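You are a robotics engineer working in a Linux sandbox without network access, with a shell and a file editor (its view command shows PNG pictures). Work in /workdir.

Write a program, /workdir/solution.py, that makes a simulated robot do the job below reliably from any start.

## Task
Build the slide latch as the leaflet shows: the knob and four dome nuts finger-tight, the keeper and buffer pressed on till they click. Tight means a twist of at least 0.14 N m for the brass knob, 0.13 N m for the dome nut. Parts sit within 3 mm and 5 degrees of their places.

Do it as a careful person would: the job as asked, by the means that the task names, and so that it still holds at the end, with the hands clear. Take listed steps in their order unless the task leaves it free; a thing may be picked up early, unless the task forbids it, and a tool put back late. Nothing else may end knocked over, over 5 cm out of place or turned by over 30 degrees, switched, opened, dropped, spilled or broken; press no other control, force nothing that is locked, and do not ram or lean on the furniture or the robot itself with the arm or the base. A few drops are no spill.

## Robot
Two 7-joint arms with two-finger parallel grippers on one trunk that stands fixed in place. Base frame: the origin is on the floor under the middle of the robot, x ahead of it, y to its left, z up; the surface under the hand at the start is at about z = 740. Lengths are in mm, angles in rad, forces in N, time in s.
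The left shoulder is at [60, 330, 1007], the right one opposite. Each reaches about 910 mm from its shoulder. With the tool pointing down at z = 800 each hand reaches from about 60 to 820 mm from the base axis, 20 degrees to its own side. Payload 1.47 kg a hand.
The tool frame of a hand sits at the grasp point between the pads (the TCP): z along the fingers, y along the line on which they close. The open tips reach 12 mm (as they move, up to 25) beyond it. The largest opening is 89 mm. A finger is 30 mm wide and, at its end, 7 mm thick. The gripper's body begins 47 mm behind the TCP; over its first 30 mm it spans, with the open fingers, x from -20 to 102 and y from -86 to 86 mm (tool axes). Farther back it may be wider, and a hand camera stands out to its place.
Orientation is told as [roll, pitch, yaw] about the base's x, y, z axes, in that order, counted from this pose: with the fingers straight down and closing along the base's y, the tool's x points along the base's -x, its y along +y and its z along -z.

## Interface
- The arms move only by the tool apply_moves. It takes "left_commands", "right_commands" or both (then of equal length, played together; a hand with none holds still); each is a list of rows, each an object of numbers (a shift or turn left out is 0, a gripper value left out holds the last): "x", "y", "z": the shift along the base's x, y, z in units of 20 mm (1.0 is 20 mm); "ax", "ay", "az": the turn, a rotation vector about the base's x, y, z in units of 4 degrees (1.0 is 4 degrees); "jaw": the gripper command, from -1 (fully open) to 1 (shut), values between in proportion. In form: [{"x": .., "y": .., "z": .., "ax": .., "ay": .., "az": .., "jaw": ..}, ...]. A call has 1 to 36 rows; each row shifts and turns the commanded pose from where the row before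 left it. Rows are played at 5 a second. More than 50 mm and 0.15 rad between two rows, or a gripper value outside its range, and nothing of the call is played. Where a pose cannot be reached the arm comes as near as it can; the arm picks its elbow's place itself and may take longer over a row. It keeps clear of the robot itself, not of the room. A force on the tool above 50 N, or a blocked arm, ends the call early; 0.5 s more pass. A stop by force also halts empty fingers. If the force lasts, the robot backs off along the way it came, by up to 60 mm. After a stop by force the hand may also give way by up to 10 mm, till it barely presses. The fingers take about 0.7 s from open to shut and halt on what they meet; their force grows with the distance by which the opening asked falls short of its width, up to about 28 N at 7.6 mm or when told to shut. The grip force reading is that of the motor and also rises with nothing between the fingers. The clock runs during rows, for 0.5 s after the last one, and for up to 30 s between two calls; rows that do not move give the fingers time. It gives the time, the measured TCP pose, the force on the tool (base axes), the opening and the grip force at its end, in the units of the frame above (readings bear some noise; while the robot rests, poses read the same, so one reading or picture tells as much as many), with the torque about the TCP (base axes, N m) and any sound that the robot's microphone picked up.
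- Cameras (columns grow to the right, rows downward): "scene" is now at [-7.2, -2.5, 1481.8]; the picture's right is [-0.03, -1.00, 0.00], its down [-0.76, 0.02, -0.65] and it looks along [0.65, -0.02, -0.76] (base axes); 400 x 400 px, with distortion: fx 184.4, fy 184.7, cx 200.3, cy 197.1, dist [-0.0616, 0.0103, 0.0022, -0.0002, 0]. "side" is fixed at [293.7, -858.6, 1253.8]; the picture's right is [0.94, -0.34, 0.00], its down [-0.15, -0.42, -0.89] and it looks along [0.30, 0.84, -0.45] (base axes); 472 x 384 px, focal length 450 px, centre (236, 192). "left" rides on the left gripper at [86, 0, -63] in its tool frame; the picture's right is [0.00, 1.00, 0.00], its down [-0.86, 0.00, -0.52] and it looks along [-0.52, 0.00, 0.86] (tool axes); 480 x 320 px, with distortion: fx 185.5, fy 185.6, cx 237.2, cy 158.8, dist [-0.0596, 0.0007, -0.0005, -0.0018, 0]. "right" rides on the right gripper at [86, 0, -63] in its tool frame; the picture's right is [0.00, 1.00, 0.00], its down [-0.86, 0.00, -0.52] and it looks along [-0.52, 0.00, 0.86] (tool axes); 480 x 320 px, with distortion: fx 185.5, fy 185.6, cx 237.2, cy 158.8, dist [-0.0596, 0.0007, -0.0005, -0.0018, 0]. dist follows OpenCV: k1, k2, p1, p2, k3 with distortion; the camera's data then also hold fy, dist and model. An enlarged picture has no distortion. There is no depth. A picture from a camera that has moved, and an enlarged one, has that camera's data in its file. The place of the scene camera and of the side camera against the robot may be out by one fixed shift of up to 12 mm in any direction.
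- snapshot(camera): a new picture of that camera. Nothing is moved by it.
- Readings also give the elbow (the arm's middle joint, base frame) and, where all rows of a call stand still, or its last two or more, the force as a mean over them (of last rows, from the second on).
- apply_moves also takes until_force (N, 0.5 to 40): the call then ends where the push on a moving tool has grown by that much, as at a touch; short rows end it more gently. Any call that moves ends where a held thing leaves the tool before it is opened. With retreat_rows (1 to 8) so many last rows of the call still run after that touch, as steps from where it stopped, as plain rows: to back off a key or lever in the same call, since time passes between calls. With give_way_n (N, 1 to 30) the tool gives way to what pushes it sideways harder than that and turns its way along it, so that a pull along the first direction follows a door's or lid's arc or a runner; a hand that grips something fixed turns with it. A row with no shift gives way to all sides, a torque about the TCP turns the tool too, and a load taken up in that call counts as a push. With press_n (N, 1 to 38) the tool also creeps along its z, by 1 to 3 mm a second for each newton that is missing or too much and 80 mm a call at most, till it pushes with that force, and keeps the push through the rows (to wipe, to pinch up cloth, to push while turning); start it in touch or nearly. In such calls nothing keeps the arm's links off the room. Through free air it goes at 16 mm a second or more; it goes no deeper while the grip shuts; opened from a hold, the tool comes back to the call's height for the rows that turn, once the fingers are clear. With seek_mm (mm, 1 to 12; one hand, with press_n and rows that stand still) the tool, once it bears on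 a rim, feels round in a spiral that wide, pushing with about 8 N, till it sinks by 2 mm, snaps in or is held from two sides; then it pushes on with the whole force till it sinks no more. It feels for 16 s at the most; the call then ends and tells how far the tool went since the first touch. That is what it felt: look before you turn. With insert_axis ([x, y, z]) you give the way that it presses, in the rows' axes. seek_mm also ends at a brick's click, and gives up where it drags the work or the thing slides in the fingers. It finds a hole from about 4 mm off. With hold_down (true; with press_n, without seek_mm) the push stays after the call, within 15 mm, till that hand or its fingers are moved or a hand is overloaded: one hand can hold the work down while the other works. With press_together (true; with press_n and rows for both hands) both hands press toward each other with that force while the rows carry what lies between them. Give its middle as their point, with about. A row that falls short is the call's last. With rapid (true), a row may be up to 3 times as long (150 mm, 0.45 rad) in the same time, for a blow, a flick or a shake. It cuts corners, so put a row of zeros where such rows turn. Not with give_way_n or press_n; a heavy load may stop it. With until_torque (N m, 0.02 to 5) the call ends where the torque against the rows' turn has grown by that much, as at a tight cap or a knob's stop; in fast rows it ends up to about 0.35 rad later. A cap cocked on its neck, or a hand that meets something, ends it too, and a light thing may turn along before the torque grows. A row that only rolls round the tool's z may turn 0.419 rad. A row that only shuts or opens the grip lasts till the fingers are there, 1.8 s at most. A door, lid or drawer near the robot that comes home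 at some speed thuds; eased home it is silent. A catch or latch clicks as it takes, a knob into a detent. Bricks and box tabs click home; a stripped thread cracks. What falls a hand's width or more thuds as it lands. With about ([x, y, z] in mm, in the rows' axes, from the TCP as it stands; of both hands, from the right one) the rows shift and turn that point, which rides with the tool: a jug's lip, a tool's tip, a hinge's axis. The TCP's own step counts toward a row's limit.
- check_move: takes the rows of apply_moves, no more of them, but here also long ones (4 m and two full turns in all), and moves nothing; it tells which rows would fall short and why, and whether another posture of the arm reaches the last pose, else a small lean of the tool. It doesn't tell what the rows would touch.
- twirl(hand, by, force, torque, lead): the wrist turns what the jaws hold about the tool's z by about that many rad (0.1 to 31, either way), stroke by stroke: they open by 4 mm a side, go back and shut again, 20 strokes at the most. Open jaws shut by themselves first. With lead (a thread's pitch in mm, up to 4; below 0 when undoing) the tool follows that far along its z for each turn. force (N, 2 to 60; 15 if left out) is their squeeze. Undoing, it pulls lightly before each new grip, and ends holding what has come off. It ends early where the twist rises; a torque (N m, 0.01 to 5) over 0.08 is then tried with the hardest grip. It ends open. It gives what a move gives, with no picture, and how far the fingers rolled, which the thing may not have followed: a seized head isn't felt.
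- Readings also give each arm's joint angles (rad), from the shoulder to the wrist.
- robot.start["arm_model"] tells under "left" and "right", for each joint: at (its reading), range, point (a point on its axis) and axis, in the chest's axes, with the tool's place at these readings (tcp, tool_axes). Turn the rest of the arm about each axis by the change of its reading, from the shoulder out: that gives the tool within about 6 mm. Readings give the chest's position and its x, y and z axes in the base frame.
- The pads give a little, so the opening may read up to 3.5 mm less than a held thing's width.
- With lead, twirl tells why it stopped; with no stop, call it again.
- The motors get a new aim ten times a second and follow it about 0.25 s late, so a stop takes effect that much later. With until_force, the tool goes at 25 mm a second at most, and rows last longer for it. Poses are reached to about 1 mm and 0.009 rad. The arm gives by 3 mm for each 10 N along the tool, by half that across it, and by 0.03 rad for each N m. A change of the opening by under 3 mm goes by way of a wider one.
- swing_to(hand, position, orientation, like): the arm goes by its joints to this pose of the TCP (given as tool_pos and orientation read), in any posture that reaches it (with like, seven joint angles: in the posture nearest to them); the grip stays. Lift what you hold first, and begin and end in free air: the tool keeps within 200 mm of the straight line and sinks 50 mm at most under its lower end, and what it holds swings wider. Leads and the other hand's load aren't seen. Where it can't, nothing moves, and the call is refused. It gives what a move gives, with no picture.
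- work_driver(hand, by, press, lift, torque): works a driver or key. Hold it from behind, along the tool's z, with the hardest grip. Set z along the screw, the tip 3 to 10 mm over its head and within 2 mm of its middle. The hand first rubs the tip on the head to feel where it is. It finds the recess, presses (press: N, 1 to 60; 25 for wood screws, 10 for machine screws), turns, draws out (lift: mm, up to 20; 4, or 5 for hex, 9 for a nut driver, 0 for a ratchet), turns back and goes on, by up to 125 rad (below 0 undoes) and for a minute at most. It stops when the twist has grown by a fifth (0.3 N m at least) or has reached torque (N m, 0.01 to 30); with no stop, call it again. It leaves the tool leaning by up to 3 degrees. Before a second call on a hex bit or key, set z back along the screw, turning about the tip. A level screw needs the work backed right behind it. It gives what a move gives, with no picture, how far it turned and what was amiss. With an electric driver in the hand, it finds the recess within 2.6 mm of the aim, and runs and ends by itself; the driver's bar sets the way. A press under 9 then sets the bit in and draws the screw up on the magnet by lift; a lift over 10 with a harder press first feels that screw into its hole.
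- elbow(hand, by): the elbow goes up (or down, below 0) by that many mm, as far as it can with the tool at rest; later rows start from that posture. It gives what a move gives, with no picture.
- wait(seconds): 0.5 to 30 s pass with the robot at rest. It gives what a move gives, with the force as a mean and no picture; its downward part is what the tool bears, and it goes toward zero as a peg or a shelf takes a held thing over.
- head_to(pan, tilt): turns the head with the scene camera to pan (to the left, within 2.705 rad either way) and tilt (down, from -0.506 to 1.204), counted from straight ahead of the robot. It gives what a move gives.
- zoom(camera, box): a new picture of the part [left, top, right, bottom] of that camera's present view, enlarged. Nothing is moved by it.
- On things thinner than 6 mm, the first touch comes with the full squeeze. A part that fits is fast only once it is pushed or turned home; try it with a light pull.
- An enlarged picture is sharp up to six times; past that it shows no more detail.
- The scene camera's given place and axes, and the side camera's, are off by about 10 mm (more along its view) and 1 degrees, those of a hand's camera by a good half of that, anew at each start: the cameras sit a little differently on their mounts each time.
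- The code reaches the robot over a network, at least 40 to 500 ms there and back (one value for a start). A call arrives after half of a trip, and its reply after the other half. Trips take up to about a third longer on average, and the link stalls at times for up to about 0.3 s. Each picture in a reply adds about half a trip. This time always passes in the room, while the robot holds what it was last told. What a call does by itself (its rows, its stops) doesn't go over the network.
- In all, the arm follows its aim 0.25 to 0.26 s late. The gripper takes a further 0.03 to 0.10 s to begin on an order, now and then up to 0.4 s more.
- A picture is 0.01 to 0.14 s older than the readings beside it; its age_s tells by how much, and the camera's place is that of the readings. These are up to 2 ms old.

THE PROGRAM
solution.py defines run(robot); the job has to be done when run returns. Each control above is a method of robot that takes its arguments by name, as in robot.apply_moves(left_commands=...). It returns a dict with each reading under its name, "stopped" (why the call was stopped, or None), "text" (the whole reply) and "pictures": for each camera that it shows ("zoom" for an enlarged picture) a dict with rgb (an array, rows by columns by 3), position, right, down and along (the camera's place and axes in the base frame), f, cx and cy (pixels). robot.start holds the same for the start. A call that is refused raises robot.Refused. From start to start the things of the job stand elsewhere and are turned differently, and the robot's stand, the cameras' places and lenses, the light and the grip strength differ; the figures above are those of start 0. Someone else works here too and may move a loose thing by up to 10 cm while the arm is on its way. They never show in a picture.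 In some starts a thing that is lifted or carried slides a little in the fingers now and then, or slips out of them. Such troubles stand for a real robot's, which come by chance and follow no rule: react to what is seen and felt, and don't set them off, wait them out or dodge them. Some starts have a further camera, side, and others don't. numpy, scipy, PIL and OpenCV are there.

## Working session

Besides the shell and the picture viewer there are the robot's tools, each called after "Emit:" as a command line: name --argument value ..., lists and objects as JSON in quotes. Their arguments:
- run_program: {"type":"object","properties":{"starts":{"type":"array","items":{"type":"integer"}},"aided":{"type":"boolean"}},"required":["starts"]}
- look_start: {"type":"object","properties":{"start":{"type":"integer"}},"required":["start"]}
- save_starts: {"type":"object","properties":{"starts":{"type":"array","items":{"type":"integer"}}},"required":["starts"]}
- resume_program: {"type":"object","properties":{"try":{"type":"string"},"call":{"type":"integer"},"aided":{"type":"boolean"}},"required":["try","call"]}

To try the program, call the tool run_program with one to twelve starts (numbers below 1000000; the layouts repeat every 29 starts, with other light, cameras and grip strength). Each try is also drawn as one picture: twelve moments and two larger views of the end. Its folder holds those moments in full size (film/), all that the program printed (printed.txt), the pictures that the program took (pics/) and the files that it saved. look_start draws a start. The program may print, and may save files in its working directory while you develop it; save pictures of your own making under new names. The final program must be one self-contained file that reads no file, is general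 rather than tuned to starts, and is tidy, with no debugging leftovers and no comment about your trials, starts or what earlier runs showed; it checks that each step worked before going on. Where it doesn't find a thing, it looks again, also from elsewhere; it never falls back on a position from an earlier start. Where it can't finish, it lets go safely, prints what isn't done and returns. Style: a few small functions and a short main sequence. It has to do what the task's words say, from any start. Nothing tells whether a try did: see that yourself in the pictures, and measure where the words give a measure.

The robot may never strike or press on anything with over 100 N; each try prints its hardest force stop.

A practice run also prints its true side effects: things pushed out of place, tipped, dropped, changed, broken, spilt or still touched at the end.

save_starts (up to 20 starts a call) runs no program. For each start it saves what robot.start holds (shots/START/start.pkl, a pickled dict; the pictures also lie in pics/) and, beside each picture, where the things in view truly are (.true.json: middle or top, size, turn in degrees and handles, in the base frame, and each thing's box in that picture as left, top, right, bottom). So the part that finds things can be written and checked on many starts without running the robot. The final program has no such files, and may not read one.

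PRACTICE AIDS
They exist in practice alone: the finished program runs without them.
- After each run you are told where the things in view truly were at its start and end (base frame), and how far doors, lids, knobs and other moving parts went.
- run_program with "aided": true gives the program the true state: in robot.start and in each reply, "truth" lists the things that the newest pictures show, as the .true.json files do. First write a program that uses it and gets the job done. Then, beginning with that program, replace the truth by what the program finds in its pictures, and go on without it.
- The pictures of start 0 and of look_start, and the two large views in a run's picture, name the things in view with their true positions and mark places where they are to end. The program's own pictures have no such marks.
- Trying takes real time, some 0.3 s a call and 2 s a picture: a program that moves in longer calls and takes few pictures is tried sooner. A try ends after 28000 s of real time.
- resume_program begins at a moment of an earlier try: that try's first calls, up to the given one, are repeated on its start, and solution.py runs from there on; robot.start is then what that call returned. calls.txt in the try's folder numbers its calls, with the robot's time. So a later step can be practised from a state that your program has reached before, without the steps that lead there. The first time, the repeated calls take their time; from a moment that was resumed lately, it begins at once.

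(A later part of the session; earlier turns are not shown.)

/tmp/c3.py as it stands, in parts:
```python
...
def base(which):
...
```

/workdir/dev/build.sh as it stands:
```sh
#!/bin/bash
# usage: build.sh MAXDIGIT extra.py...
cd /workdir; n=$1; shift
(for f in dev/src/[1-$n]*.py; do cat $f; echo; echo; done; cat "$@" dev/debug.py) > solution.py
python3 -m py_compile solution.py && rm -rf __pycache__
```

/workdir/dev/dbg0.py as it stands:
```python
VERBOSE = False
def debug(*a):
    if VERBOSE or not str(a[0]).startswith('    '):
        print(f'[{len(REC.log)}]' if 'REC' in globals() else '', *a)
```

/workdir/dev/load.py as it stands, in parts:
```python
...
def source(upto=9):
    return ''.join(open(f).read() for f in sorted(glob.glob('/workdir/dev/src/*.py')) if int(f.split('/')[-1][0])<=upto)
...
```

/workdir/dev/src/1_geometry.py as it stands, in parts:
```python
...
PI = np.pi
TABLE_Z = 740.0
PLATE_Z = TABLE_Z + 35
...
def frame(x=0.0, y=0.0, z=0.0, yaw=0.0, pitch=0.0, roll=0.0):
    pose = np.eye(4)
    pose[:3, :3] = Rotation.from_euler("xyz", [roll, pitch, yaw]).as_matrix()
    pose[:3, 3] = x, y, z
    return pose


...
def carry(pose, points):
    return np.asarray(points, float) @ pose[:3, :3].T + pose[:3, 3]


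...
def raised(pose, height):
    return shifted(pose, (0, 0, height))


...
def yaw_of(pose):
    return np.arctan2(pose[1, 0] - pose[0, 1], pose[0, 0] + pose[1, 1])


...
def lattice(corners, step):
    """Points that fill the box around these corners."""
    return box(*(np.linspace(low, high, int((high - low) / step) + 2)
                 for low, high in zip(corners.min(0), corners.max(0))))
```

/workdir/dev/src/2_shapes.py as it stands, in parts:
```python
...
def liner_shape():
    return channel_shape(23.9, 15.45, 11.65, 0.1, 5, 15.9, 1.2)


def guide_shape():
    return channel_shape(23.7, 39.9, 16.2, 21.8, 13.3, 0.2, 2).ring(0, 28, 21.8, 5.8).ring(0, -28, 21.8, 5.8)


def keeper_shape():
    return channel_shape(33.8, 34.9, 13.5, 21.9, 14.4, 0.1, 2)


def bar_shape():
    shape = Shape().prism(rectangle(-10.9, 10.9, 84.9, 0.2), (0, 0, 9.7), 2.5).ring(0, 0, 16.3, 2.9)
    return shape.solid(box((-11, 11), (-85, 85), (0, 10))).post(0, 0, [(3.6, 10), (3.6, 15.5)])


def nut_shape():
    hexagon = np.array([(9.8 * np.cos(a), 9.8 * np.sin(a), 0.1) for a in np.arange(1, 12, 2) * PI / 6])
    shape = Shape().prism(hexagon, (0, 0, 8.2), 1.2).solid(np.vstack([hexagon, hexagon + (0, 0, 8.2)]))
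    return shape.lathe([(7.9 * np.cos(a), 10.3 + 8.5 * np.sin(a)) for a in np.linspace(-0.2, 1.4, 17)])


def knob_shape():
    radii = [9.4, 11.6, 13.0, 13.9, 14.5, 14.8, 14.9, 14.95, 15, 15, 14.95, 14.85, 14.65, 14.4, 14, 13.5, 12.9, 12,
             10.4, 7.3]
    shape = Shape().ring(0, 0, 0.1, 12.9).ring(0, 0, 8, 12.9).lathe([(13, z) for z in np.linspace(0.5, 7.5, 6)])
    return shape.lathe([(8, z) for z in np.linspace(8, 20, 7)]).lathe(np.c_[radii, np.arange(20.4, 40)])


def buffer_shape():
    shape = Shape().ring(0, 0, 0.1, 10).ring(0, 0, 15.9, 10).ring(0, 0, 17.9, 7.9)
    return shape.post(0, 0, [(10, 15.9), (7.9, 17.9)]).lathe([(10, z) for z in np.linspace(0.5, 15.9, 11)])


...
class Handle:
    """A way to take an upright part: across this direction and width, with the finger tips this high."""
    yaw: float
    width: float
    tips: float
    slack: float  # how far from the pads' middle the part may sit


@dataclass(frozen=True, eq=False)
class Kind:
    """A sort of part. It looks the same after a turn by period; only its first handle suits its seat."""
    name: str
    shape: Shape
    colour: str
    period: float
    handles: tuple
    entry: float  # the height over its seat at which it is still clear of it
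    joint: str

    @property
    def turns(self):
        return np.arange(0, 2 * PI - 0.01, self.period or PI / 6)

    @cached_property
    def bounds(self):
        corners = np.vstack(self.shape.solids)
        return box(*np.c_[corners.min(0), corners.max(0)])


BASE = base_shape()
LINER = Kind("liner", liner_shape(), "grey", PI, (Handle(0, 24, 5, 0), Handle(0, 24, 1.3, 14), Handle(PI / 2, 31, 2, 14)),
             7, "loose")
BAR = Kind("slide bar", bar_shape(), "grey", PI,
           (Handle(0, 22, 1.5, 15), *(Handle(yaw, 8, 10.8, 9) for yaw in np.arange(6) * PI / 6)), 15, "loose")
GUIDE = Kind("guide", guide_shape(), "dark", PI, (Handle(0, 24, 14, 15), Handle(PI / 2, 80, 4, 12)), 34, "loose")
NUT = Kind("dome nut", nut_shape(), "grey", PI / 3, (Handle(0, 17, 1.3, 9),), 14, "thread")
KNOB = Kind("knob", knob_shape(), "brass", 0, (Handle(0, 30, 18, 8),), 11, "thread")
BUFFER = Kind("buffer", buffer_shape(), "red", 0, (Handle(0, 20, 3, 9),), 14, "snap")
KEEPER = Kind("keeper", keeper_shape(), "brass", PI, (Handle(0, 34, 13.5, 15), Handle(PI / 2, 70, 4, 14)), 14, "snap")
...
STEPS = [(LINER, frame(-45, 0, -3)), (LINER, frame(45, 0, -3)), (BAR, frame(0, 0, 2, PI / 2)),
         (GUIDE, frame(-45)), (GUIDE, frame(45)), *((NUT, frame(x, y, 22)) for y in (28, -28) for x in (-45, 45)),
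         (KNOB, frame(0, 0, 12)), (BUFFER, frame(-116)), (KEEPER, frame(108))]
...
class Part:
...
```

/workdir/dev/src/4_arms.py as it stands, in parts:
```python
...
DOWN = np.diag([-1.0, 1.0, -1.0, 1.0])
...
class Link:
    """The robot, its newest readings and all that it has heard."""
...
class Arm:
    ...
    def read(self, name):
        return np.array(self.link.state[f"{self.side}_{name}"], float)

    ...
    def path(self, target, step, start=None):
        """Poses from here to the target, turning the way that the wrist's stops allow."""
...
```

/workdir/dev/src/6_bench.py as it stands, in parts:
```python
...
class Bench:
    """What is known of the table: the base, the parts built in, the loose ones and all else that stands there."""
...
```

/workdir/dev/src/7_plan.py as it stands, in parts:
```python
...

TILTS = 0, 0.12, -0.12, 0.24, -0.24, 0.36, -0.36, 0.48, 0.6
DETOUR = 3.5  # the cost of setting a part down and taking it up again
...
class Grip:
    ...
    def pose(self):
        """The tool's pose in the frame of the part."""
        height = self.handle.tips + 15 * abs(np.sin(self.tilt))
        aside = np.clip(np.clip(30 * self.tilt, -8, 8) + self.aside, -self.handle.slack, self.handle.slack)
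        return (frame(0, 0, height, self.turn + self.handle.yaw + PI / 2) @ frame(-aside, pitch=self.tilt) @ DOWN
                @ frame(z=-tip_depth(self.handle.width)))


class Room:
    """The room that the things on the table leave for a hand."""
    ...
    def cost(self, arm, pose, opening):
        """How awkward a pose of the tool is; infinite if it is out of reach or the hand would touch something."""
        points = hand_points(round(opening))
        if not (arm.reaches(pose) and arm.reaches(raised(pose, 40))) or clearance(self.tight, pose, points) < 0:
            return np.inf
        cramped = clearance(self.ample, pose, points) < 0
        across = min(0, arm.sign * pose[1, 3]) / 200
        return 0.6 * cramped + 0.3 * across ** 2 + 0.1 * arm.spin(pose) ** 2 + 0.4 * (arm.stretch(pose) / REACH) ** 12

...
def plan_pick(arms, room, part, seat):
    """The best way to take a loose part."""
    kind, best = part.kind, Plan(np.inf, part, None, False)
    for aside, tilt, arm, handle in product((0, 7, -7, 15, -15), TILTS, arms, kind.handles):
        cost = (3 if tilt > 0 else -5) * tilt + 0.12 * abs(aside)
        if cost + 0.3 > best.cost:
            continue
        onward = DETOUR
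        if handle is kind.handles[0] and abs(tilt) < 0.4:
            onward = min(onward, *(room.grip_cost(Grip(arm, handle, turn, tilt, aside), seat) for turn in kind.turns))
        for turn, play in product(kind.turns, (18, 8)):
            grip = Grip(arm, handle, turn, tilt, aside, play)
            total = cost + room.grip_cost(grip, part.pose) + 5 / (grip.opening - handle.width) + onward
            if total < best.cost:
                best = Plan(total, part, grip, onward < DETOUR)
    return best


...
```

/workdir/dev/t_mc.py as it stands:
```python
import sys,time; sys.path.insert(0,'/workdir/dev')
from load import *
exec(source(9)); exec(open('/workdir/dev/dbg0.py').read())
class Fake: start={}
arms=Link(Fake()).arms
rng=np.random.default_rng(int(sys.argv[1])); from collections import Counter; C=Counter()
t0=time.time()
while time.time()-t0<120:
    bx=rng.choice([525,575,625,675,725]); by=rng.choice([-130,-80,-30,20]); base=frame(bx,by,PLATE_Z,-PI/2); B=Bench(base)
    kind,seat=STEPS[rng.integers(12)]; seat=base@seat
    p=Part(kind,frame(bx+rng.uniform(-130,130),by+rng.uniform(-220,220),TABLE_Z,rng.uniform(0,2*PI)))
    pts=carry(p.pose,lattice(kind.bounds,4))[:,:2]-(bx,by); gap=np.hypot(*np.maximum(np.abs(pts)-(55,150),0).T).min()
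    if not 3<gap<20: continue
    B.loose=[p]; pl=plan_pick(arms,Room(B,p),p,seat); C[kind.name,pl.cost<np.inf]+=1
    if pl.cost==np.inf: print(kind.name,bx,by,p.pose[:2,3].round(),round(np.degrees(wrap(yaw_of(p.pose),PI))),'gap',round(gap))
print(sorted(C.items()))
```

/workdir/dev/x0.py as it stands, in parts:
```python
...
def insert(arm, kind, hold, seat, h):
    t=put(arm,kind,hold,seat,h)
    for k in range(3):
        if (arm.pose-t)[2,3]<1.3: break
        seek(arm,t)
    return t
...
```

```bash
cd /workdir; cat > dev/t_truth.py <<'E'
import sys,time,json,glob; sys.path.insert(0,'/workdir/dev')
from load import *
exec(source(9)); exec(open('/workdir/dev/dbg0.py').read())
class Fake: start={}
arms=Link(Fake()).arms
NAMES={'nylon liner':LINER,'slide bar':BAR,'bolt guide':GUIDE,'dome nut':NUT,'brass knob':KNOB,'rubber buffer':BUFFER,'brass keeper':KEEPER}
def truth(s):
    T={}
    for f in glob.glob(f'/workdir/shots/{s}/pics/*.true.json'):
        d=json.load(open(f))
        for t in (d if isinstance(d,list) else d.get('things',d.get('truth',[]))): T[(t['name'],tuple(t['centre']))]=t
    return list(T.values())
def bench_of(s):
    T=truth(s); w=[t for t in T if t['name']=='cracked wheel']
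    bx,by=(w[0]['centre'][0]+80,w[0]['centre'][1]-410) if w else (575,20)
    B=Bench(frame(bx,by,PLATE_Z,-PI/2)); B.table[1050-bx-300:1050-bx+280,100:700-by+340]=1
    for t in T:
        if t['name'] in NAMES:
            k=NAMES[t['name']]; B.loose.append(Part(k,frame(*t['centre'][:2],TABLE_Z,np.radians(t['yaw']+(90 if k is BAR else 0)))))
    return B
if __name__=='__main__':
  for s in range(15):
    B=bench_of(s); out=[]; b=B.base[:2,3]
    gaps=[(round(np.hypot(*np.maximum(np.abs(carry(p.pose,lattice(p.kind.bounds,4))[:,:2]-b)-(55,150),0).T).min()),p.kind.name) for p in B.loose]
    for kind,seat in STEPS:
        seat=B.base@seat
        ps=[plan_pick(arms,Room(B,p),p,seat) for p in B.loose if p.kind is kind]
        if ps:
            p=min(ps,key=lambda p:p.cost); g=p.grip; B.loose.remove(p.part)
            if p.cost>2: out.append(f"{kind.name}{p.part.pose[:2,3].round()}"+(f"{g.arm.side[0]} t{g.tilt} a{g.aside} w{g.handle.width} {p.cost:.1f}" if g else 'INF %d'%np.degrees(yaw_of(p.part.pose))))
        B.built.append(Part(kind,seat))
    print(s,b,sorted(gaps)[:3],out)
E
python3 dev/t_truth.py
```

```text
Traceback (most recent call last):
  File "/workdir/dev/t_truth.py", line 23, in <module>
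    B=bench_of(s); out=[]; b=B.base[:2,3]
  File "/workdir/dev/t_truth.py", line 16, in bench_of
    B=Bench(frame(bx,by,PLATE_Z,-PI/2)); B.table[1050-bx-300:1050-bx+280,100:700-by+340]=1
                                         ~~~~~~~^^^^^^^^^^^^^^^^^^^^^^^^^^^^^^^^^^^^^^^^
TypeError: slice indices must be integers or None or have an __index__ method
```

```bash
cd /workdir; sed -i 's/B.table\[1050-bx-300:1050-bx+280,100:700-by+340\]=1/B.table[int(750-bx):int(1330-bx),100:int(1040-by)]=1/' dev/t_truth.py; python3 dev/t_truth.py
```

```text
0 [675. -80.] [(4, 'slide bar'), (21, 'knob'), (27, 'dome nut')] []
1 [675. -80.] [(1, 'liner'), (3, 'slide bar'), (42, 'dome nut')] ['liner[ 601. -123.]r t0 a-7 w24 5.0', 'guide[770. 158.]l t0.12 a0 w80 4.8']
2 [675. -30.] [(0, 'knob'), (14, 'guide'), (19, 'buffer')] ['knob[746. -33.]r t0.24 a7 w30 2.8']
3 [525. -80.] [(5, 'guide'), (8, 'guide'), (19, 'buffer')] []
4 [575.  20.] [(0, 'slide bar'), (1, 'dome nut'), (28, 'liner')] ['slide bar[556.  32.]INF 178', 'dome nut[506. 110.]INF -121']
5 [575. -30.] [(14, 'slide bar'), (30, 'liner'), (38, 'dome nut')] []
6 [675. -30.] [(17, 'liner'), (38, 'dome nut'), (51, 'guide')] []
7 [ 725. -130.] [(4, 'slide bar'), (8, 'knob'), (11, 'liner')] ['liner[832. 167.]l t0.48 a0 w24 5.7', 'slide bar[ 814. -107.]r t0.36 a0 w8 5.2', 'guide[724. 111.]l t0 a0 w24 4.1']
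8 [ 575. -130.] [(3, 'slide bar'), (11, 'knob'), (19, 'keeper')] ['slide bar[491. -16.]r t0 a-7 w22 2.3']
9 [675. -30.] [(3, 'keeper'), (3, 'liner'), (9, 'slide bar')] ['liner[753.  88.]l t0.24 a7 w24 6.8', 'knob[ 865. -217.]r t0.48 a0 w30 5.6', 'keeper[587. -48.]r t0.12 a-15 w34 3.5']
10 [575. -80.] [(0, 'slide bar'), (18, 'liner'), (38, 'keeper')] []
11 [575.  20.] [(0, 'dome nut'), (0, 'dome nut'), (0, 'slide bar')] ['dome nut[ 524. -134.]r t0.12 a-15 w17 3.1', 'dome nut[545. -50.]INF -104']
12 [625.  20.] [(0, 'slide bar'), (16, 'dome nut'), (39, 'liner')] []
13 [675. -30.] [(1, 'keeper'), (14, 'dome nut'), (28, 'dome nut')] []
14 [575. -30.] [(11, 'dome nut'), (13, 'knob'), (28, 'guide')] []
```

```bash
cd /workdir; python3 - <<'E'
p='/workdir/dev/src/2_shapes.py'; s=open(p).read()
a=s.index('LINER = Kind'); b=s.index('KINDS = ')
s=s[:a]+'''LINER = Kind("liner", liner_shape(), "grey", PI, 7, "loose",
             (Handle(0, 24, 5, 0), Handle(0, 24, 1.3, 14), Handle(PI / 2, 31, 2, 15), Handle(PI / 2, 4, 7, 14, 13.5)))
BAR = Kind("slide bar", bar_shape(), "grey", PI, 15, "loose",
           (Handle(0, 22, 1.5, 22), *(Handle(yaw, 8, 10.8, 9) for yaw in np.arange(6) * PI / 6)))
GUIDE = Kind("guide", guide_shape(), "dark", PI, 34, "loose", (Handle(0, 24, 14, 22), Handle(PI / 2, 80, 4, 15)))
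NUT = Kind("dome nut", nut_shape(), "grey", PI / 3, 14, "thread",
           (Handle(0, 17, 1.3, 10), *(Handle(yaw, 18.5, 1.3, 11) for yaw in (-PI / 12, PI / 12, PI / 6))))
KNOB = Kind("knob", knob_shape(), "brass", 0, 11, "thread", (Handle(0, 30, 18, 8),))
BUFFER = Kind("buffer", buffer_shape(), "red", 0, 14, "snap", (Handle(0, 20, 3, 10),))
KEEPER = Kind("keeper", keeper_shape(), "brass", PI, 14, "snap", (Handle(0, 34, 13.5, 15), Handle(PI / 2, 70, 4, 15)))
'''+s[b:]
s=s.replace('''    slack: float  # how far from the pads' middle the part may sit
''','''    slack: float  # how far from the pads' middle the part may sit
    offset: float = 0.0  # how far from the part's middle the fingers meet
''')
s=s.replace('''    handles: tuple
    entry: float  # the height over its seat at which it is still clear of it
    joint: str
''','''    entry: float  # the height over its seat at which it is still clear of it
    joint: str
    handles: tuple
''')
open(p,'w').write(s)
p='/workdir/dev/src/7_plan.py'; s=open(p).read()
s=s.replace("@ frame(-aside, pitch=self.tilt) @ DOWN\n                @ frame(z=","\n                @ frame(-aside, self.handle.offset, pitch=self.tilt) @ DOWN @ frame(z=").replace("PI / 2) \n","PI / 2)\n")
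s=s.replace("TILTS = 0, 0.12, -0.12, 0.24, -0.24, 0.36, -0.36, 0.48, 0.6","TILTS = 0, 0.06, 0.12, -0.12, 0.18, 0.24, -0.24, 0.3, 0.36, -0.36, 0.48, 0.6")
s=s.replace("(0, 7, -7, 15, -15), TILTS","(0, 7, -7, 15, -15, 22, -22), TILTS").replace("(18, 8)","(18, 10, 6)").replace("raised(pose, 40)","raised(pose, 25)")
s=s.replace("""        if cost + 0.3 > best.cost:
            continue
        onward = DETOUR
        if handle is kind.handles[0] and abs(tilt) < 0.4:
""","""        onward, suits = DETOUR, handle is kind.handles[0] and abs(tilt) < 0.4
        if cost + 0.3 + DETOUR * (not suits) > best.cost:
            continue
        if suits:
""")
open(p,'w').write(s)
E
sed -i 's/if not 3<gap<20/if not 1<gap<15/' dev/t_mc.py; sed -i 's/    kind,seat=STEPS/    if bx==725 and by>-80: continue\n    kind,seat=STEPS/' dev/t_mc.py
python3 dev/t_mc.py 1 > /tmp/mc1.txt & time python3 dev/t_truth.py | cut -c1-250; wait; cat /tmp/mc1.txt
```

```text
0 [675. -80.] [(4, 'slide bar'), (21, 'knob'), (27, 'dome nut')] []
1 [675. -80.] [(1, 'liner'), (3, 'slide bar'), (42, 'dome nut')] ['liner[ 601. -123.]r t0 a0 w4 4.3', 'guide[770. 158.]l t0.12 a0 w80 4.8']
2 [675. -30.] [(0, 'knob'), (14, 'guide'), (19, 'buffer')] ['knob[746. -33.]r t0.3 a0 w30 2.6']
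3 [525. -80.] [(5, 'guide'), (8, 'guide'), (19, 'buffer')] []
4 [575.  20.] [(0, 'slide bar'), (1, 'dome nut'), (28, 'liner')] ['slide bar[556.  32.]INF 178', 'dome nut[506. 110.]l t0.36 a-22 w17 5.3']
5 [575. -30.] [(14, 'slide bar'), (30, 'liner'), (38, 'dome nut')] []
6 [675. -30.] [(17, 'liner'), (38, 'dome nut'), (51, 'guide')] []
7 [ 725. -130.] [(4, 'slide bar'), (8, 'knob'), (11, 'liner')] ['liner[832. 167.]l t0.48 a0 w4 5.6', 'slide bar[ 814. -107.]r t0.36 a0 w8 5.2', 'guide[724. 111.]l t0 a0 w24 4.1']
8 [ 575. -130.] [(3, 'slide bar'), (11, 'knob'), (19, 'keeper')] ['slide bar[491. -16.]r t0 a-7 w22 2.1']
9 [675. -30.] [(3, 'keeper'), (3, 'liner'), (9, 'slide bar')] ['liner[753.  88.]l t0.24 a7 w24 6.6', 'knob[ 865. -217.]r t0.48 a0 w30 5.6', 'keeper[587. -48.]r t0.06 a-7 w34 2.6']
10 [575. -80.] [(0, 'slide bar'), (18, 'liner'), (38, 'keeper')] []
11 [575.  20.] [(0, 'dome nut'), (0, 'dome nut'), (0, 'slide bar')] ['dome nut[ 524. -134.]r t0 a-15 w17 2.8', 'dome nut[545. -50.]INF -104']
12 [625.  20.] [(0, 'slide bar'), (16, 'dome nut'), (39, 'liner')] []
13 [675. -30.] [(1, 'keeper'), (14, 'dome nut'), (28, 'dome nut')] []
14 [575. -30.] [(11, 'dome nut'), (13, 'knob'), (28, 'guide')] []
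dome nut 725 -130 [798. -22.] -27 gap 6
buffer 675 20 [743.  18.] 17 gap 1
dome nut 725 -80 [794. -27.] -65 gap 1
dome nut 725 -80 [793.  35.] -77 gap 2
dome nut 725 -80 [798. -19.] 70 gap 5
dome nut 725 -80 [793.  25.] -8 gap 4
[(('buffer', False), 1), (('buffer', np.True_), 68), (('dome nut', False), 5), (('dome nut', np.True_), 305), (('guide', np.True_), 170), (('keeper', np.True_), 74), (('knob', np.True_), 75), (('liner', np.True_), 149), (('slide bar', np.True_), 37)]
real	0m31.652s
user	0m30.704s
sys	0m0.682s
```

```bash
cd /workdir; dev/build.sh 9 dev/dbg0.py
```

```text
(no output)
```

Emit:
run_program --starts '[0,6]'

```text
start 0: the program ran to its end; ended at 1808 s after 1212 calls; force stops 0; side effects: none; picture: runs/022_start0/film.png
truly, at the start (base frame, mm): nylon liner middle [495.0, -68.0, 748.0], turned -167.0 degrees; bolt guide middle [716.0, 259.0, 751.0], turned -80.0 degrees; nylon liner middle [610.0, 223.0, 748.0], turned -26.0 degrees; bolt guide middle [467.0, 253.0, 751.0], turned -43.0 degrees; slide bar middle [531.0, 64.0, 748.0], turned -3.0 degrees; brass knob middle [578.0, -161.0, 760.0], turned 136.0 degrees; dome nut middle [737.0, -402.0, 749.0], turned -113.0 degrees; dome nut middle [532.0, -271.0, 749.0], turned 36.0 degrees; dome nut middle [454.0, -375.0, 749.0], turned -82.0 degrees; dome nut middle [767.0, -38.0, 749.0], turned -167.0 degrees; brass keeper middle [634.0, -304.0, 751.0], turned -136.0 degrees; rubber buffer middle [500.0, -149.0, 749.0], turned 167.0 degrees; cracked wheel middle [595.0, 330.0, 751.0], turned -90.0 degrees
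truly, at the end (base frame, mm): nylon liner middle [675.0, -35.0, 780.0], turned 89.0 degrees; bolt guide middle [674.0, -125.0, 786.0], turned -90.0 degrees; nylon liner middle [674.0, -125.0, 780.0], turned -90.0 degrees; bolt guide middle [675.0, -35.0, 786.0], turned -90.0 degrees; slide bar middle [675.0, -79.0, 785.0], turned 89.0 degrees; brass knob middle [675.0, -79.0, 807.0], turned 168.0 degrees; dome nut middle [647.0, -35.0, 806.0], turned 13.0 degrees; dome nut middle [703.0, -35.0, 806.0], turned 135.0 degrees; dome nut middle [703.0, -125.0, 806.0], turned 17.0 degrees; dome nut middle [647.0, -125.0, 806.0], turned 28.0 degrees; brass keeper middle [675.0, -188.0, 786.0], turned -90.0 degrees; rubber buffer middle [675.0, 36.0, 784.0], turned 167.0 degrees; combination spanner middle [510.0, 495.0, 757.0], turned -90.0 degrees; spanner rest middle [510.0, 495.0, 747.0], turned -90.0 degrees; axle nut middle [670.0, 505.0, 826.0], turned -90.0 degrees; axle nut middle [670.0, 441.0, 826.0], turned -90.0 degrees
 nothing moved.
[942]   strokes right 0 180
[953]   creep 3.36 [ 0.02 -0.    0.06 -0.    0.01  0.04] 16.9
Trouble: apply_moves was refused: row 1 steps farther than a row can; nothing moved.
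[960]   strokes right 0 180
[979]   creep 3.34 [0.06 0.08 0.06 0.08 0.07 0.07 0.06 0.04 0.04] 16.8
Trouble: apply_moves was refused: row 1 steps farther than a row can; nothing moved.
[986]   strokes right 0 240
[998]   creep 0.98 [ 0.   -0.02 -0.   -0.01  0.04  0.04] 17.0
[1005]   creep 1.46 [ 0.   -0.02  0.02  0.06 -0.02  0.04] 17.0
[1012]   creep 3.07 [ 0.02  0.04  0.06 -0.01  0.06  0.01] 17.0
[1019]   creep 3.84 [ 0.    0.    0.01 -0.03  0.    0.  ] 17.0
[1039]   creep 3.66 [0.17 0.17 0.23 0.24] 17.3
[1040]   tight after 3 strokes
[1044]   seen 0.88 [-0.07  0.43  0.27] [-0.99 -1.12  7.35]
[1044] STEP knob [674.95 -79.94] t 1558.1
[1047]   spot knob right [ 578.44 -160.81] 0.84 [-0.34 -0.16] -0.0 tilt 0 cost 0.5
[1050]   spot knob right [ 578.4  -160.71] 0.87 [-0.04  0.1 ] 0.0 tilt 0 cost 0.5
[1055]   taken 29.7 27.8 0.67 [-0.59 -0.11  0.24] [-0.13  0.    0.24]
[1058]   in hand 0.86 0.67 [ 0.11 -0.07 -0.05] [0.12 6.25 0.01]
[1068]   lower 4 [-0.11  1.31  6.66] [ 0.   0.9 -0.2] []
[1069]   pull True
[1071]   strokes right 0 240
[1121]   creep 1.54 [0.03 0.24 0.19 0.24] 29.7
[1122]   tight after 7 strokes
[1125]   seen 0.87 [-0.39  0.1  -0.03] [5.13 1.   0.04]
[1125] STEP buffer [675.    36.06] t 1687.7
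[1129]   spot buffer left [ 499.61 -148.65] 0.88 [0.06 0.62] 0.0 tilt 0 cost 0.8
[1132]   spot buffer left [ 499.68 -148.83] 0.9 [ 0.07 -0.19] -0.0 tilt 0 cost 0.8
[1138]   taken 19.3 27.8 0.8 [-1.21 -0.06  0.29] [-0.8   0.49  0.29]
[1141]   in hand 0.77 0.8 [-0.12  0.01 -0.  ] [ 0.06 -8.71 -0.  ]
[1151]   lower 5 [-0.37  0.5   0.21] [ 0.8 -0.3  1.6] ['snap']
[1152]   pull True
[1156]   seen 0.9 [-0.42  0.39  0.1 ] [-2.63 -1.48 -0.02]
[1156] STEP keeper [ 674.91 -187.94] t 1731.1
[1172]   spot keeper right [ 634.47 -303.22] 0.71 [0.55 0.13] 0.03 tilt 0 cost 0.5
[1175]   spot keeper right [ 634.45 -303.5 ] 0.78 [-0.01 -0.28] -0.0 tilt 0 cost 0.5
[1188]   taken 34.0 28.1 0.7 [ 0.11 -0.28  0.31] [-0.03  0.39  0.31]
[1191]   in hand 0.84 0.7 [0.18 0.05 3.53] [-0.26 14.01 -0.34]
[1194]   in hand 0.92 0.7 [-0.08  0.03  0.06] [-0.38 -0.75  0.06]
[1204]   lower 5 [ 0.37 -0.24  1.72] [-0.3  0.6 -2.2] []
[1205]   lower 9 [-0.    0.15  0.42] [-1.  -0.4 -0.2] ['snap']
[1206]   pull True
[1211]   seen 0.82 [-0.41  0.16 -0.21] [-4.67 -3.76 -0.7 ]
calls 1212 pictures 128 real s 2697

start 6: the program ran to its end; ended at 2052 s after 1304 calls; force stops 0; side effects: sl knob is still touched; picture: runs/022_start6/film.png
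truly, at the start (base frame, mm): nylon liner middle [717.0, 156.0, 748.0], turned 53.0 degrees; bolt guide middle [506.0, 197.0, 751.0], turned -74.0 degrees; nylon liner middle [430.0, 76.0, 748.0], turned -180.0 degrees; bolt guide middle [543.0, 99.0, 751.0], turned -158.0 degrees; slide bar middle [471.0, -52.0, 748.0], turned 82.0 degrees; brass knob middle [664.0, -259.0, 760.0], turned 68.0 degrees; dome nut middle [485.0, 76.0, 749.0], turned -3.0 degrees; dome nut middle [547.0, -132.0, 749.0], turned 29.0 degrees; dome nut middle [569.0, -83.0, 749.0], turned 126.0 degrees; dome nut middle [731.0, -325.0, 749.0], turned 124.0 degrees; brass keeper middle [546.0, -252.0, 751.0], turned 61.0 degrees; rubber buffer middle [788.0, 312.0, 749.0], turned -17.0 degrees; cracked wheel middle [595.0, 380.0, 751.0], turned -90.0 degrees; axle nut middle [670.0, 491.0, 826.0], turned -90.0 degrees
truly, at the end (base frame, mm): nylon liner middle [674.0, -75.0, 780.0], turned 90.0 degrees; bolt guide middle [674.0, -75.0, 786.0], turned -90.0 degrees; nylon liner middle [674.0, 15.0, 780.0], turned -90.0 degrees; bolt guide middle [675.0, 15.0, 786.0], turned -90.0 degrees; slide bar middle [674.0, -49.0, 785.0], turned 90.0 degrees; brass knob middle [673.0, -33.0, 831.0], turned 103.0 degrees; dome nut middle [703.0, 15.0, 806.0], turned 137.0 degrees; dome nut middle [703.0, -75.0, 806.0], turned 20.0 degrees; dome nut middle [647.0, 15.0, 806.0], turned -165.0 degrees; dome nut middle [647.0, -75.0, 806.0], turned -111.0 degrees; brass keeper middle [546.0, -252.0, 751.0], turned 61.0 degrees; rubber buffer middle [788.0, 312.0, 749.0], turned -17.0 degrees; leaflet middle [932.0, -80.0, 873.0], turned -77.0 degrees; combination spanner middle [510.0, 545.0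, 757.0], turned -90.0 degrees; spanner rest middle [510.0, 545.0, 747.0], turned -90.0 degrees; cracked wheel middle [595.0, 380.0, 751.0], turned -90.0 degrees
[-0.07 -0.04  0.02] [ 0.85 -2.8  -0.  ]
[1144]   lower 4 [ 0.95 -0.01  7.11] [0.7 0.2 0.3] []
[1145]   pull False
[1146]   lower 4 [ 1.   -0.78  0.51] [-0.7  0.4  0. ] []
[1147]   seek None
[1151]   pull False
[1155]   in hand 0.94 0.88 [-0.19 -0.02 -0.09] [ 0.8  -7.83  0.01]
[1165]   lower 4 [-0.7  -0.51  0.6 ] [0.4 0.6 1.2] []
[1166]   pull False
[1167]   lower 4 [-0.62  0.72  0.5 ] [-0.3  0.6  0.7] []
[1168]   seek None
[1172]   pull False
Trouble: the knob does not go onto its seat.
[1173]   aside [520.   -15.02]
[1176]   in hand 0.87 0.88 [-0.   -0.04 -0.04] [ 0.81 -0.41  0.01]
[1186]   spot knob right [520.09 -14.65] 0.93 [-0.41 -0.04] -0.0 tilt 0 cost 0.5
[1189]   spot knob right [520.35 -14.28] 0.93 [0.26 0.37] 0.0 tilt 0 cost 0.5
[1199]   taken 29.5 28.7 0.9 [0.22 0.25 0.34] [0.25 0.5  0.34]
[1202]   in hand 0.9 0.9 [ 0.02 -0.04  0.04] [0.   1.44 0.  ]
[1212]   lower 4 [0.86 0.21 0.49] [0.2 0.6 0.6] []
[1213]   pull False
[1214]   lower 4 [ 0.86 -0.09  0.49] [ 0.2  0.3 -0.4] []
[1215]   seek None
[1220]   pull False
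[1224]   in hand 0.9 0.9 [-0.07 -0.07 -0.09] [ 0.45 -2.08 -0.  ]
[1234]   lower 4 [ 0.1  -0.91  0.48] [-0.3 -0.5  0.7] []
[1235]   pull False
[1236]   lower 4 [ 0.08 -0.17  0.48] [ 0.2 -0.5 -0.5] []
[1237]   seek None
[1241]   pull False
Trouble: the knob does not go onto its seat.
[1242]   aside [520.   -15.02]
[1245]   in hand 0.89 0.9 [ 0.1  -0.04  0.  ] [0.53 5.9  0.  ]
[1255]   spot knob right [519.79 -14.07] 0.95 [-0.13  0.03] -0.0 tilt 0 cost 0.5
[1258]   spot knob right [519.74 -14.37] 0.91 [-0.05 -0.3 ] 0.0 tilt 0 cost 0.5
[1265]   taken 29.6 28.0 0.89 [0.51 0.03 0.04] [ 0.22 -0.13  0.04]
[1268]   in hand 0.88 0.89 [ 0.16 -0.02 -0.03] [ 0.04  8.14 -0.  ]
[1274]   lower 4 [1.1  0.18 0.45] [ 0.2  0.7 -1.2] []
[1275]   pull False
[1276]   lower 4 [0.5  0.28 0.25] [ 0.2 -0.5  0.3] []
[1277]   seek None
[1282]   pull False
[1286]   in hand 0.87 0.89 [ 0.06 -0.08 -0.03] [ 0.71  3.62 -0.02]
[1296]   lower 4 [0.02 1.02 0.47] [-0.4 -0.4  0.4] []
[1297]   pull False
[1298]   lower 4 [-0.76  1.08  0.37] [0.4 0.3 0.2] []
[1299]   seek None
[1303]   pull False
Trouble: the knob does not go onto its seat.
Traceback (most recent call last):
  File "solution.py", line 1438, in run
    _run(rec)
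    ~~~~^^^^^
  File "solution.py", line 1379, in run
    part = persist(place, arms, bench, seat, kind, seat)
  File "solution.py", line 1358, in persist
    raise Trouble("giving up")
<run_path>.Trouble: giving up
calls 1304 pictures 118 real s 2953
```

```bash
cd /workdir; cut -c1-170 runs/022_start6/printed.txt | grep -v creep | head -130
```

```text
[20] calibrated right 5 0.9 [ 0.3   0.02 -6.02  2.23  0.65 -2.88 -1.33 -1.04 -0.62  2.2 ]
[38] calibrated left 5 0.95 [-3.41  5.56  9.63  0.05  1.77 -6.05 -0.13 -0.02 -0.    0.04]
[38] base [675.04 -30.04 774.38] -0.5519549724721795
[59] survey [('dome nut', 545, -134), ('dome nut', 569, -84), ('keeper', 546, -253), ('knob', 663, -259), ('dome nut', 733, -323), ('liner', 717, 156), ('liner', 431, 76)
[59] STEP liner [675.06  14.96] t 109.0
[63]   spot liner left [430.54  75.96] 0.98 [-0.07 -0.5 ] -0.0 tilt 0 cost 0.7
[66]   spot liner left [430.45  76.27] 0.96 [-0.08  0.31] 0.0 tilt 0 cost 0.7
[75]   taken 24.0 27.7 0.92 [0.28 0.1  0.39] [0.03 0.25 0.39]
[78]   in hand 0.93 0.92 [-0.11 -0.05  0.12] [-0.03 -5.59  0.03]
[84]   lower 5 [-0.67  0.05  0.41] [ 0.6  0.8 -0.2] []
[88]   seen 0.97 [-0.42  0.23  0.34] [ -0.5   -0.16 -12.39]
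[88] STEP liner [675.01 -75.04] t 150.4
[92]   spot liner left [716.69 156.3 ] 0.97 [ 0.13 -0.16] -0.0 tilt 0.18 cost 1.3
[95]   spot liner left [716.75 156.16] 0.96 [ 0.05 -0.14] 0.0 tilt 0.18 cost 1.3
[101]   taken 23.9 28.2 0.93 [ 0.04 -0.14  0.22] [-0.01 -0.28  0.21]
[104]   in hand 0.94 0.93 [-0.3  -0.02  0.09] [  0.13 -14.05   0.18]
[114]   lower 5 [ 0.11 -0.26  0.73] [0.4 0.  1.5] []
[118]   seen 0.97 [-0.14 -0.42  0.14] [ 0.31  1.85 -4.65]
[118] STEP slide bar [675.04 -30.04] t 188.0
[123]   spot slide bar right [470.94 -52.71] 0.62 [ 0.54 -0.53] 0.01 tilt 0 cost 0.7
[126]   spot slide bar right [471.1  -51.52] 0.66 [0.16 1.19] -0.02 tilt 0 cost 0.7
[132]   taken 22.3 28.1 0.72 [-1.36  0.27 -0.2 ] [-1.03  0.35 -0.2 ]
[135]   in hand 0.62 0.72 [0.03 0.03 4.75] [ 0.08 -0.42  4.21]
[138]   in hand 0.71 0.72 [-0.26 -0.03 -0.16] [ -0.   -23.66   2.24]
[148]   lower 5 [ 0.17  0.04 -3.09] [-0.5 -1.1 -1.9] []
[152]   seen 0.78 [ 0.12 -0.67 -0.38] [-2.    0.12  3.91]
[152] STEP guide [675.06  14.96] t 236.7
[156]   spot guide left [542.5   99.12] 0.86 [-0.28  0.2 ] 0.0 tilt 0 cost 0.6
[159]   spot guide left [542.48  98.89] 0.89 [-0.02 -0.22] 0.0 tilt 0 cost 0.6
[169]   taken 24.1 27.7 0.85 [-0.36 -0.2  -0.01] [-0.24 -0.12 -0.01]
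[172]   in hand 0.85 0.85 [0.02 0.04 0.4 ] [ 0.12  7.4  -0.51]
[180]   lower 5 [ 0.1  -0.1   0.43] [-0.3  0.6 -1.2] []
[184]   seen 0.79 [-0.03 -0.04  0.08] [-0.79 -8.05 -0.44]
[184] STEP guide [675.01 -75.04] t 285.6
[189]   spot guide right [506.5  196.42] 0.89 [-0.01 -0.18] -0.0 tilt 0 cost 1.7
[192]   spot guide right [506.37 196.42] 0.93 [-0.13 -0.  ] -0.0 tilt 0 cost 1.7
[199]   taken 24.0 28.3 0.93 [-0.91  0.09 -0.22] [-0.62  0.34 -0.22]
[202]   in hand 0.85 0.93 [ 0.04 -0.01  0.08] [0.12 6.67 0.07]
[212]   lower 5 [ 0.4  -0.67 22.35] [-0.7  0.5 -1.2] []
[213]   seek stopped in row 1 (right hand): it sank and bears again, or is held from two sides; the commanded pose is now the measured one
[214]   lower 5 [0.4  0.21 0.24] [-0.3  0.3 -1.4] []
[218]   seen 0.8 [-0.09  0.31 -0.14] [-1.15 -4.55 -1.88]
[218] STEP dome nut [703.06  14.94] t 340.3
[223]   spot dome nut left [485.55  75.49] 0.86 [-1.49  1.41] -0.03 tilt 0.06 cost 0.8
[226]   spot dome nut left [485.46  75.61] 0.83 [-0.09  0.12] 0.06 tilt 0.06 cost 0.8
[233]   taken 16.8 28.2 0.89 [ 0.36 -0.12  0.37] [-0.17  0.11  0.34]
[236]   in hand 0.89 0.89 [0.08 0.04 0.58] [ 0.04  5.74 -0.02]
[242]   lower 4 [-0.62  0.04  7.65] [ 0.4 -0.8  0.7] []
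[243]   pull True
[245]   strokes left 0.06 60
[411]   tight after 28 strokes
[414]   seen 0.9 [-0.22  0.39  0.28] [-0.07 -2.24 12.34]
[414] STEP dome nut [703.01 -75.06] t 582.5
[418]   spot dome nut right [ 546.71 -131.98] 0.82 [1.92 2.22] 0.45 tilt 0 cost 0.6
[421]   spot dome nut right [ 547.02 -131.72] 0.75 [0.31 0.26] 0.08 tilt 0 cost 0.6
[431]   taken 17.0 27.9 0.88 [-0.36  0.    0.1 ] [-0.76  0.2   0.1 ]
[434]   in hand 0.87 0.88 [0.56 0.05 0.36] [ 0.2  98.05 -0.16]
[437]   in hand 0.93 0.88 [ 0.02 -0.04  0.03] [ 0.12  2.07 -0.16]
[447]   lower 4 [0.55 0.45 9.26] [-0.5 -0.3 -0.1] []
[448]   pull False
[449]   lower 4 [0.05 0.35 6.86] [-0.5  0.   0.6] []
[450]   seek stopped in row 1 (right hand): it sank and bears again, or is held from two sides; the commanded pose is now the measured one
[451]   pull True
[453]   strokes right 0 180
Trouble: apply_moves was refused: row 1 steps farther than a row can; nothing moved.
[531]   strokes right 0 180
[551]   tight after 2 strokes
[554]   seen 0.96 [-0.18  0.13  0.44] [-0.51 -2.56  1.17]
[554] STEP dome nut [647.06  14.98] t 795.4
[557]   spot dome nut right [569.34 -82.85] 0.77 [-0.15  0.71] 0.45 tilt 0 cost 0.6
[560]   spot dome nut right [569.26 -82.8 ] 0.82 [-0.08  0.04] -0.05 tilt 0 cost 0.6
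[567]   taken 17.1 27.9 0.83 [-0.03  0.04  0.5 ] [-0.18  0.2   0.5 ]
[570]   in hand 0.82 0.83 [0.09 0.05 0.13] [ 0.08 12.75 -0.03]
[580]   lower 4 [0.24 0.06 7.7 ] [-0.1  0.  -0.2] []
[581]   pull False
[582]   lower 4 [ 0.74 -0.08  7.9 ] [-0.9  0.7  1.3] []
[583]   seek stopped in row 1 (right hand): it sank and bears again, or is held from two sides; the commanded pose is now the measured one
[584]   pull False
[588]   in hand 0.77 0.83 [ 0.03 -0.02 -1.03] [ 0.1   9.47 -0.1 ]
[593]   lower 4 [0.49 0.13 8.43] [0.4 0.3 0.5] []
[594]   pull False
[595]   lower 4 [ 0.23 -0.08  8.54] [-0.9  1.1  1. ] []
[596]   seek stopped in row 1 (right hand): it sank and bears again, or is held from two sides; the commanded pose is now the measured one
[597]   pull False
Trouble: the dome nut does not go onto its seat.
[598]   aside [520.   -15.02]
[601]   in hand 0.82 0.83 [ 0.06 -0.02  0.64] [-0.01  9.47 -0.05]
[616]   spot dome nut left [520.22 -14.83] 0.71 [-3.5  -3.04] 0.39 tilt 0 cost 0.5
[619]   spot dome nut left [520.23 -14.78] 0.84 [0.01 0.05] -0.13 tilt 0 cost 0.5
[627]   taken 17.3 27.9 0.76 [ 0.06 -0.09  0.5 ] [-0.17 -0.44  0.5 ]
[630]   in hand 0.93 0.76 [ 0.1  -0.01  0.01] [-0.06 14.61  0.08]
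[640]   lower 4 [0.7  0.16 7.51] [ 0.9  0.6 -0.1] []
[641]   pull True
[643]   strokes left 0 180
Trouble: apply_moves was refused: row 1 steps farther than a row can; nothing moved.
[664]   strokes left 0 180
[768]   tight after 8 strokes
[772]   seen 0.88 [0.03 0.39 0.37] [-1.36 -3.05 15.68]
[772] STEP dome nut [647.01 -75.02] t 1113.6
[776]   spot dome nut right [ 731.51 -325.49] 0.82 [-1.55 -2.6 ] -0.01 tilt 0 cost 0.6
[779]   spot dome nut right [ 731.01 -325.39] 0.84 [-0.5  0.1] -0.0 tilt 0 cost 0.6
[789]   taken 17.1 27.7 0.81 [ 0.62  0.11 -0.4 ] [ 0.26  0.31 -0.4 ]
[792]   in hand 0.78 0.81 [ 0.51 -0.03  0.46] [ -0.04 101.12   0.05]
[795]   in hand 0.86 0.81 [ 0.02 -0.01  0.04] [-0.04  3.7   0.01]
[805]   lower 4 [-0.54 -0.12  7.25] [-1.6 -2.  -0.1] []
[806]   pull True
[808]   strokes right 0 180
Trouble: apply_moves was refused: row 1 steps farther than a row can; nothing moved.
[888]   strokes right 0 180
[918]   tight after 3 strokes
[921]   seen 0.94 [-0.28  0.08  0.24] [ 0.47 -1.8   7.54]
[921] STEP knob [675.04 -30.04] t 1330.5
[924]   spot knob right [ 663.61 -259.46] 0.93 [ 0.37 -0.05] -0.0 tilt 0 cost 0.6
[927]   spot knob right [ 663.3  -259.35] 0.93 [-0.31  0.11] 0.0 tilt 0 cost 0.6
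[932]   taken 29.7 28.1 0.88 [-0.96  0.16  0.14] [-0.89  0.25  0.14]
[935]   in hand 0.91 0.88 [ 0.14 -0.    0.03] [-0.02  8.11  0.  ]
[945]   lower 4 [ 0.15 -0.42  6.51] [0.3 0.5 0.6] []
[946]   pull False
[947]   lower 4 [-0.02 -0.66  6.51] [-0.2  0.1 -0.8] []
[948]   seek None
[952]   pull False
[956]   in hand 0.87 0.88 [ 0.14 -0.05 -0.06] [0.47 7.87 0.01]
[964]   lower 4 [0.53 0.23 6.68] [0.2 0.3 0.8] []
[965]   pull False
[966]   lower 4 [ 0.12 -0.43  6.87] [ 0.6  0.5 -0.5] []
[967]   seek None
[972]   pull False
Trouble: the knob does not go onto its seat.
[973]   aside [520.   -15.02]
[976]   in hand 0.85 0.88 [-0.2  -0.07 -0.74] [ 0.52 -7.    0.01]
```

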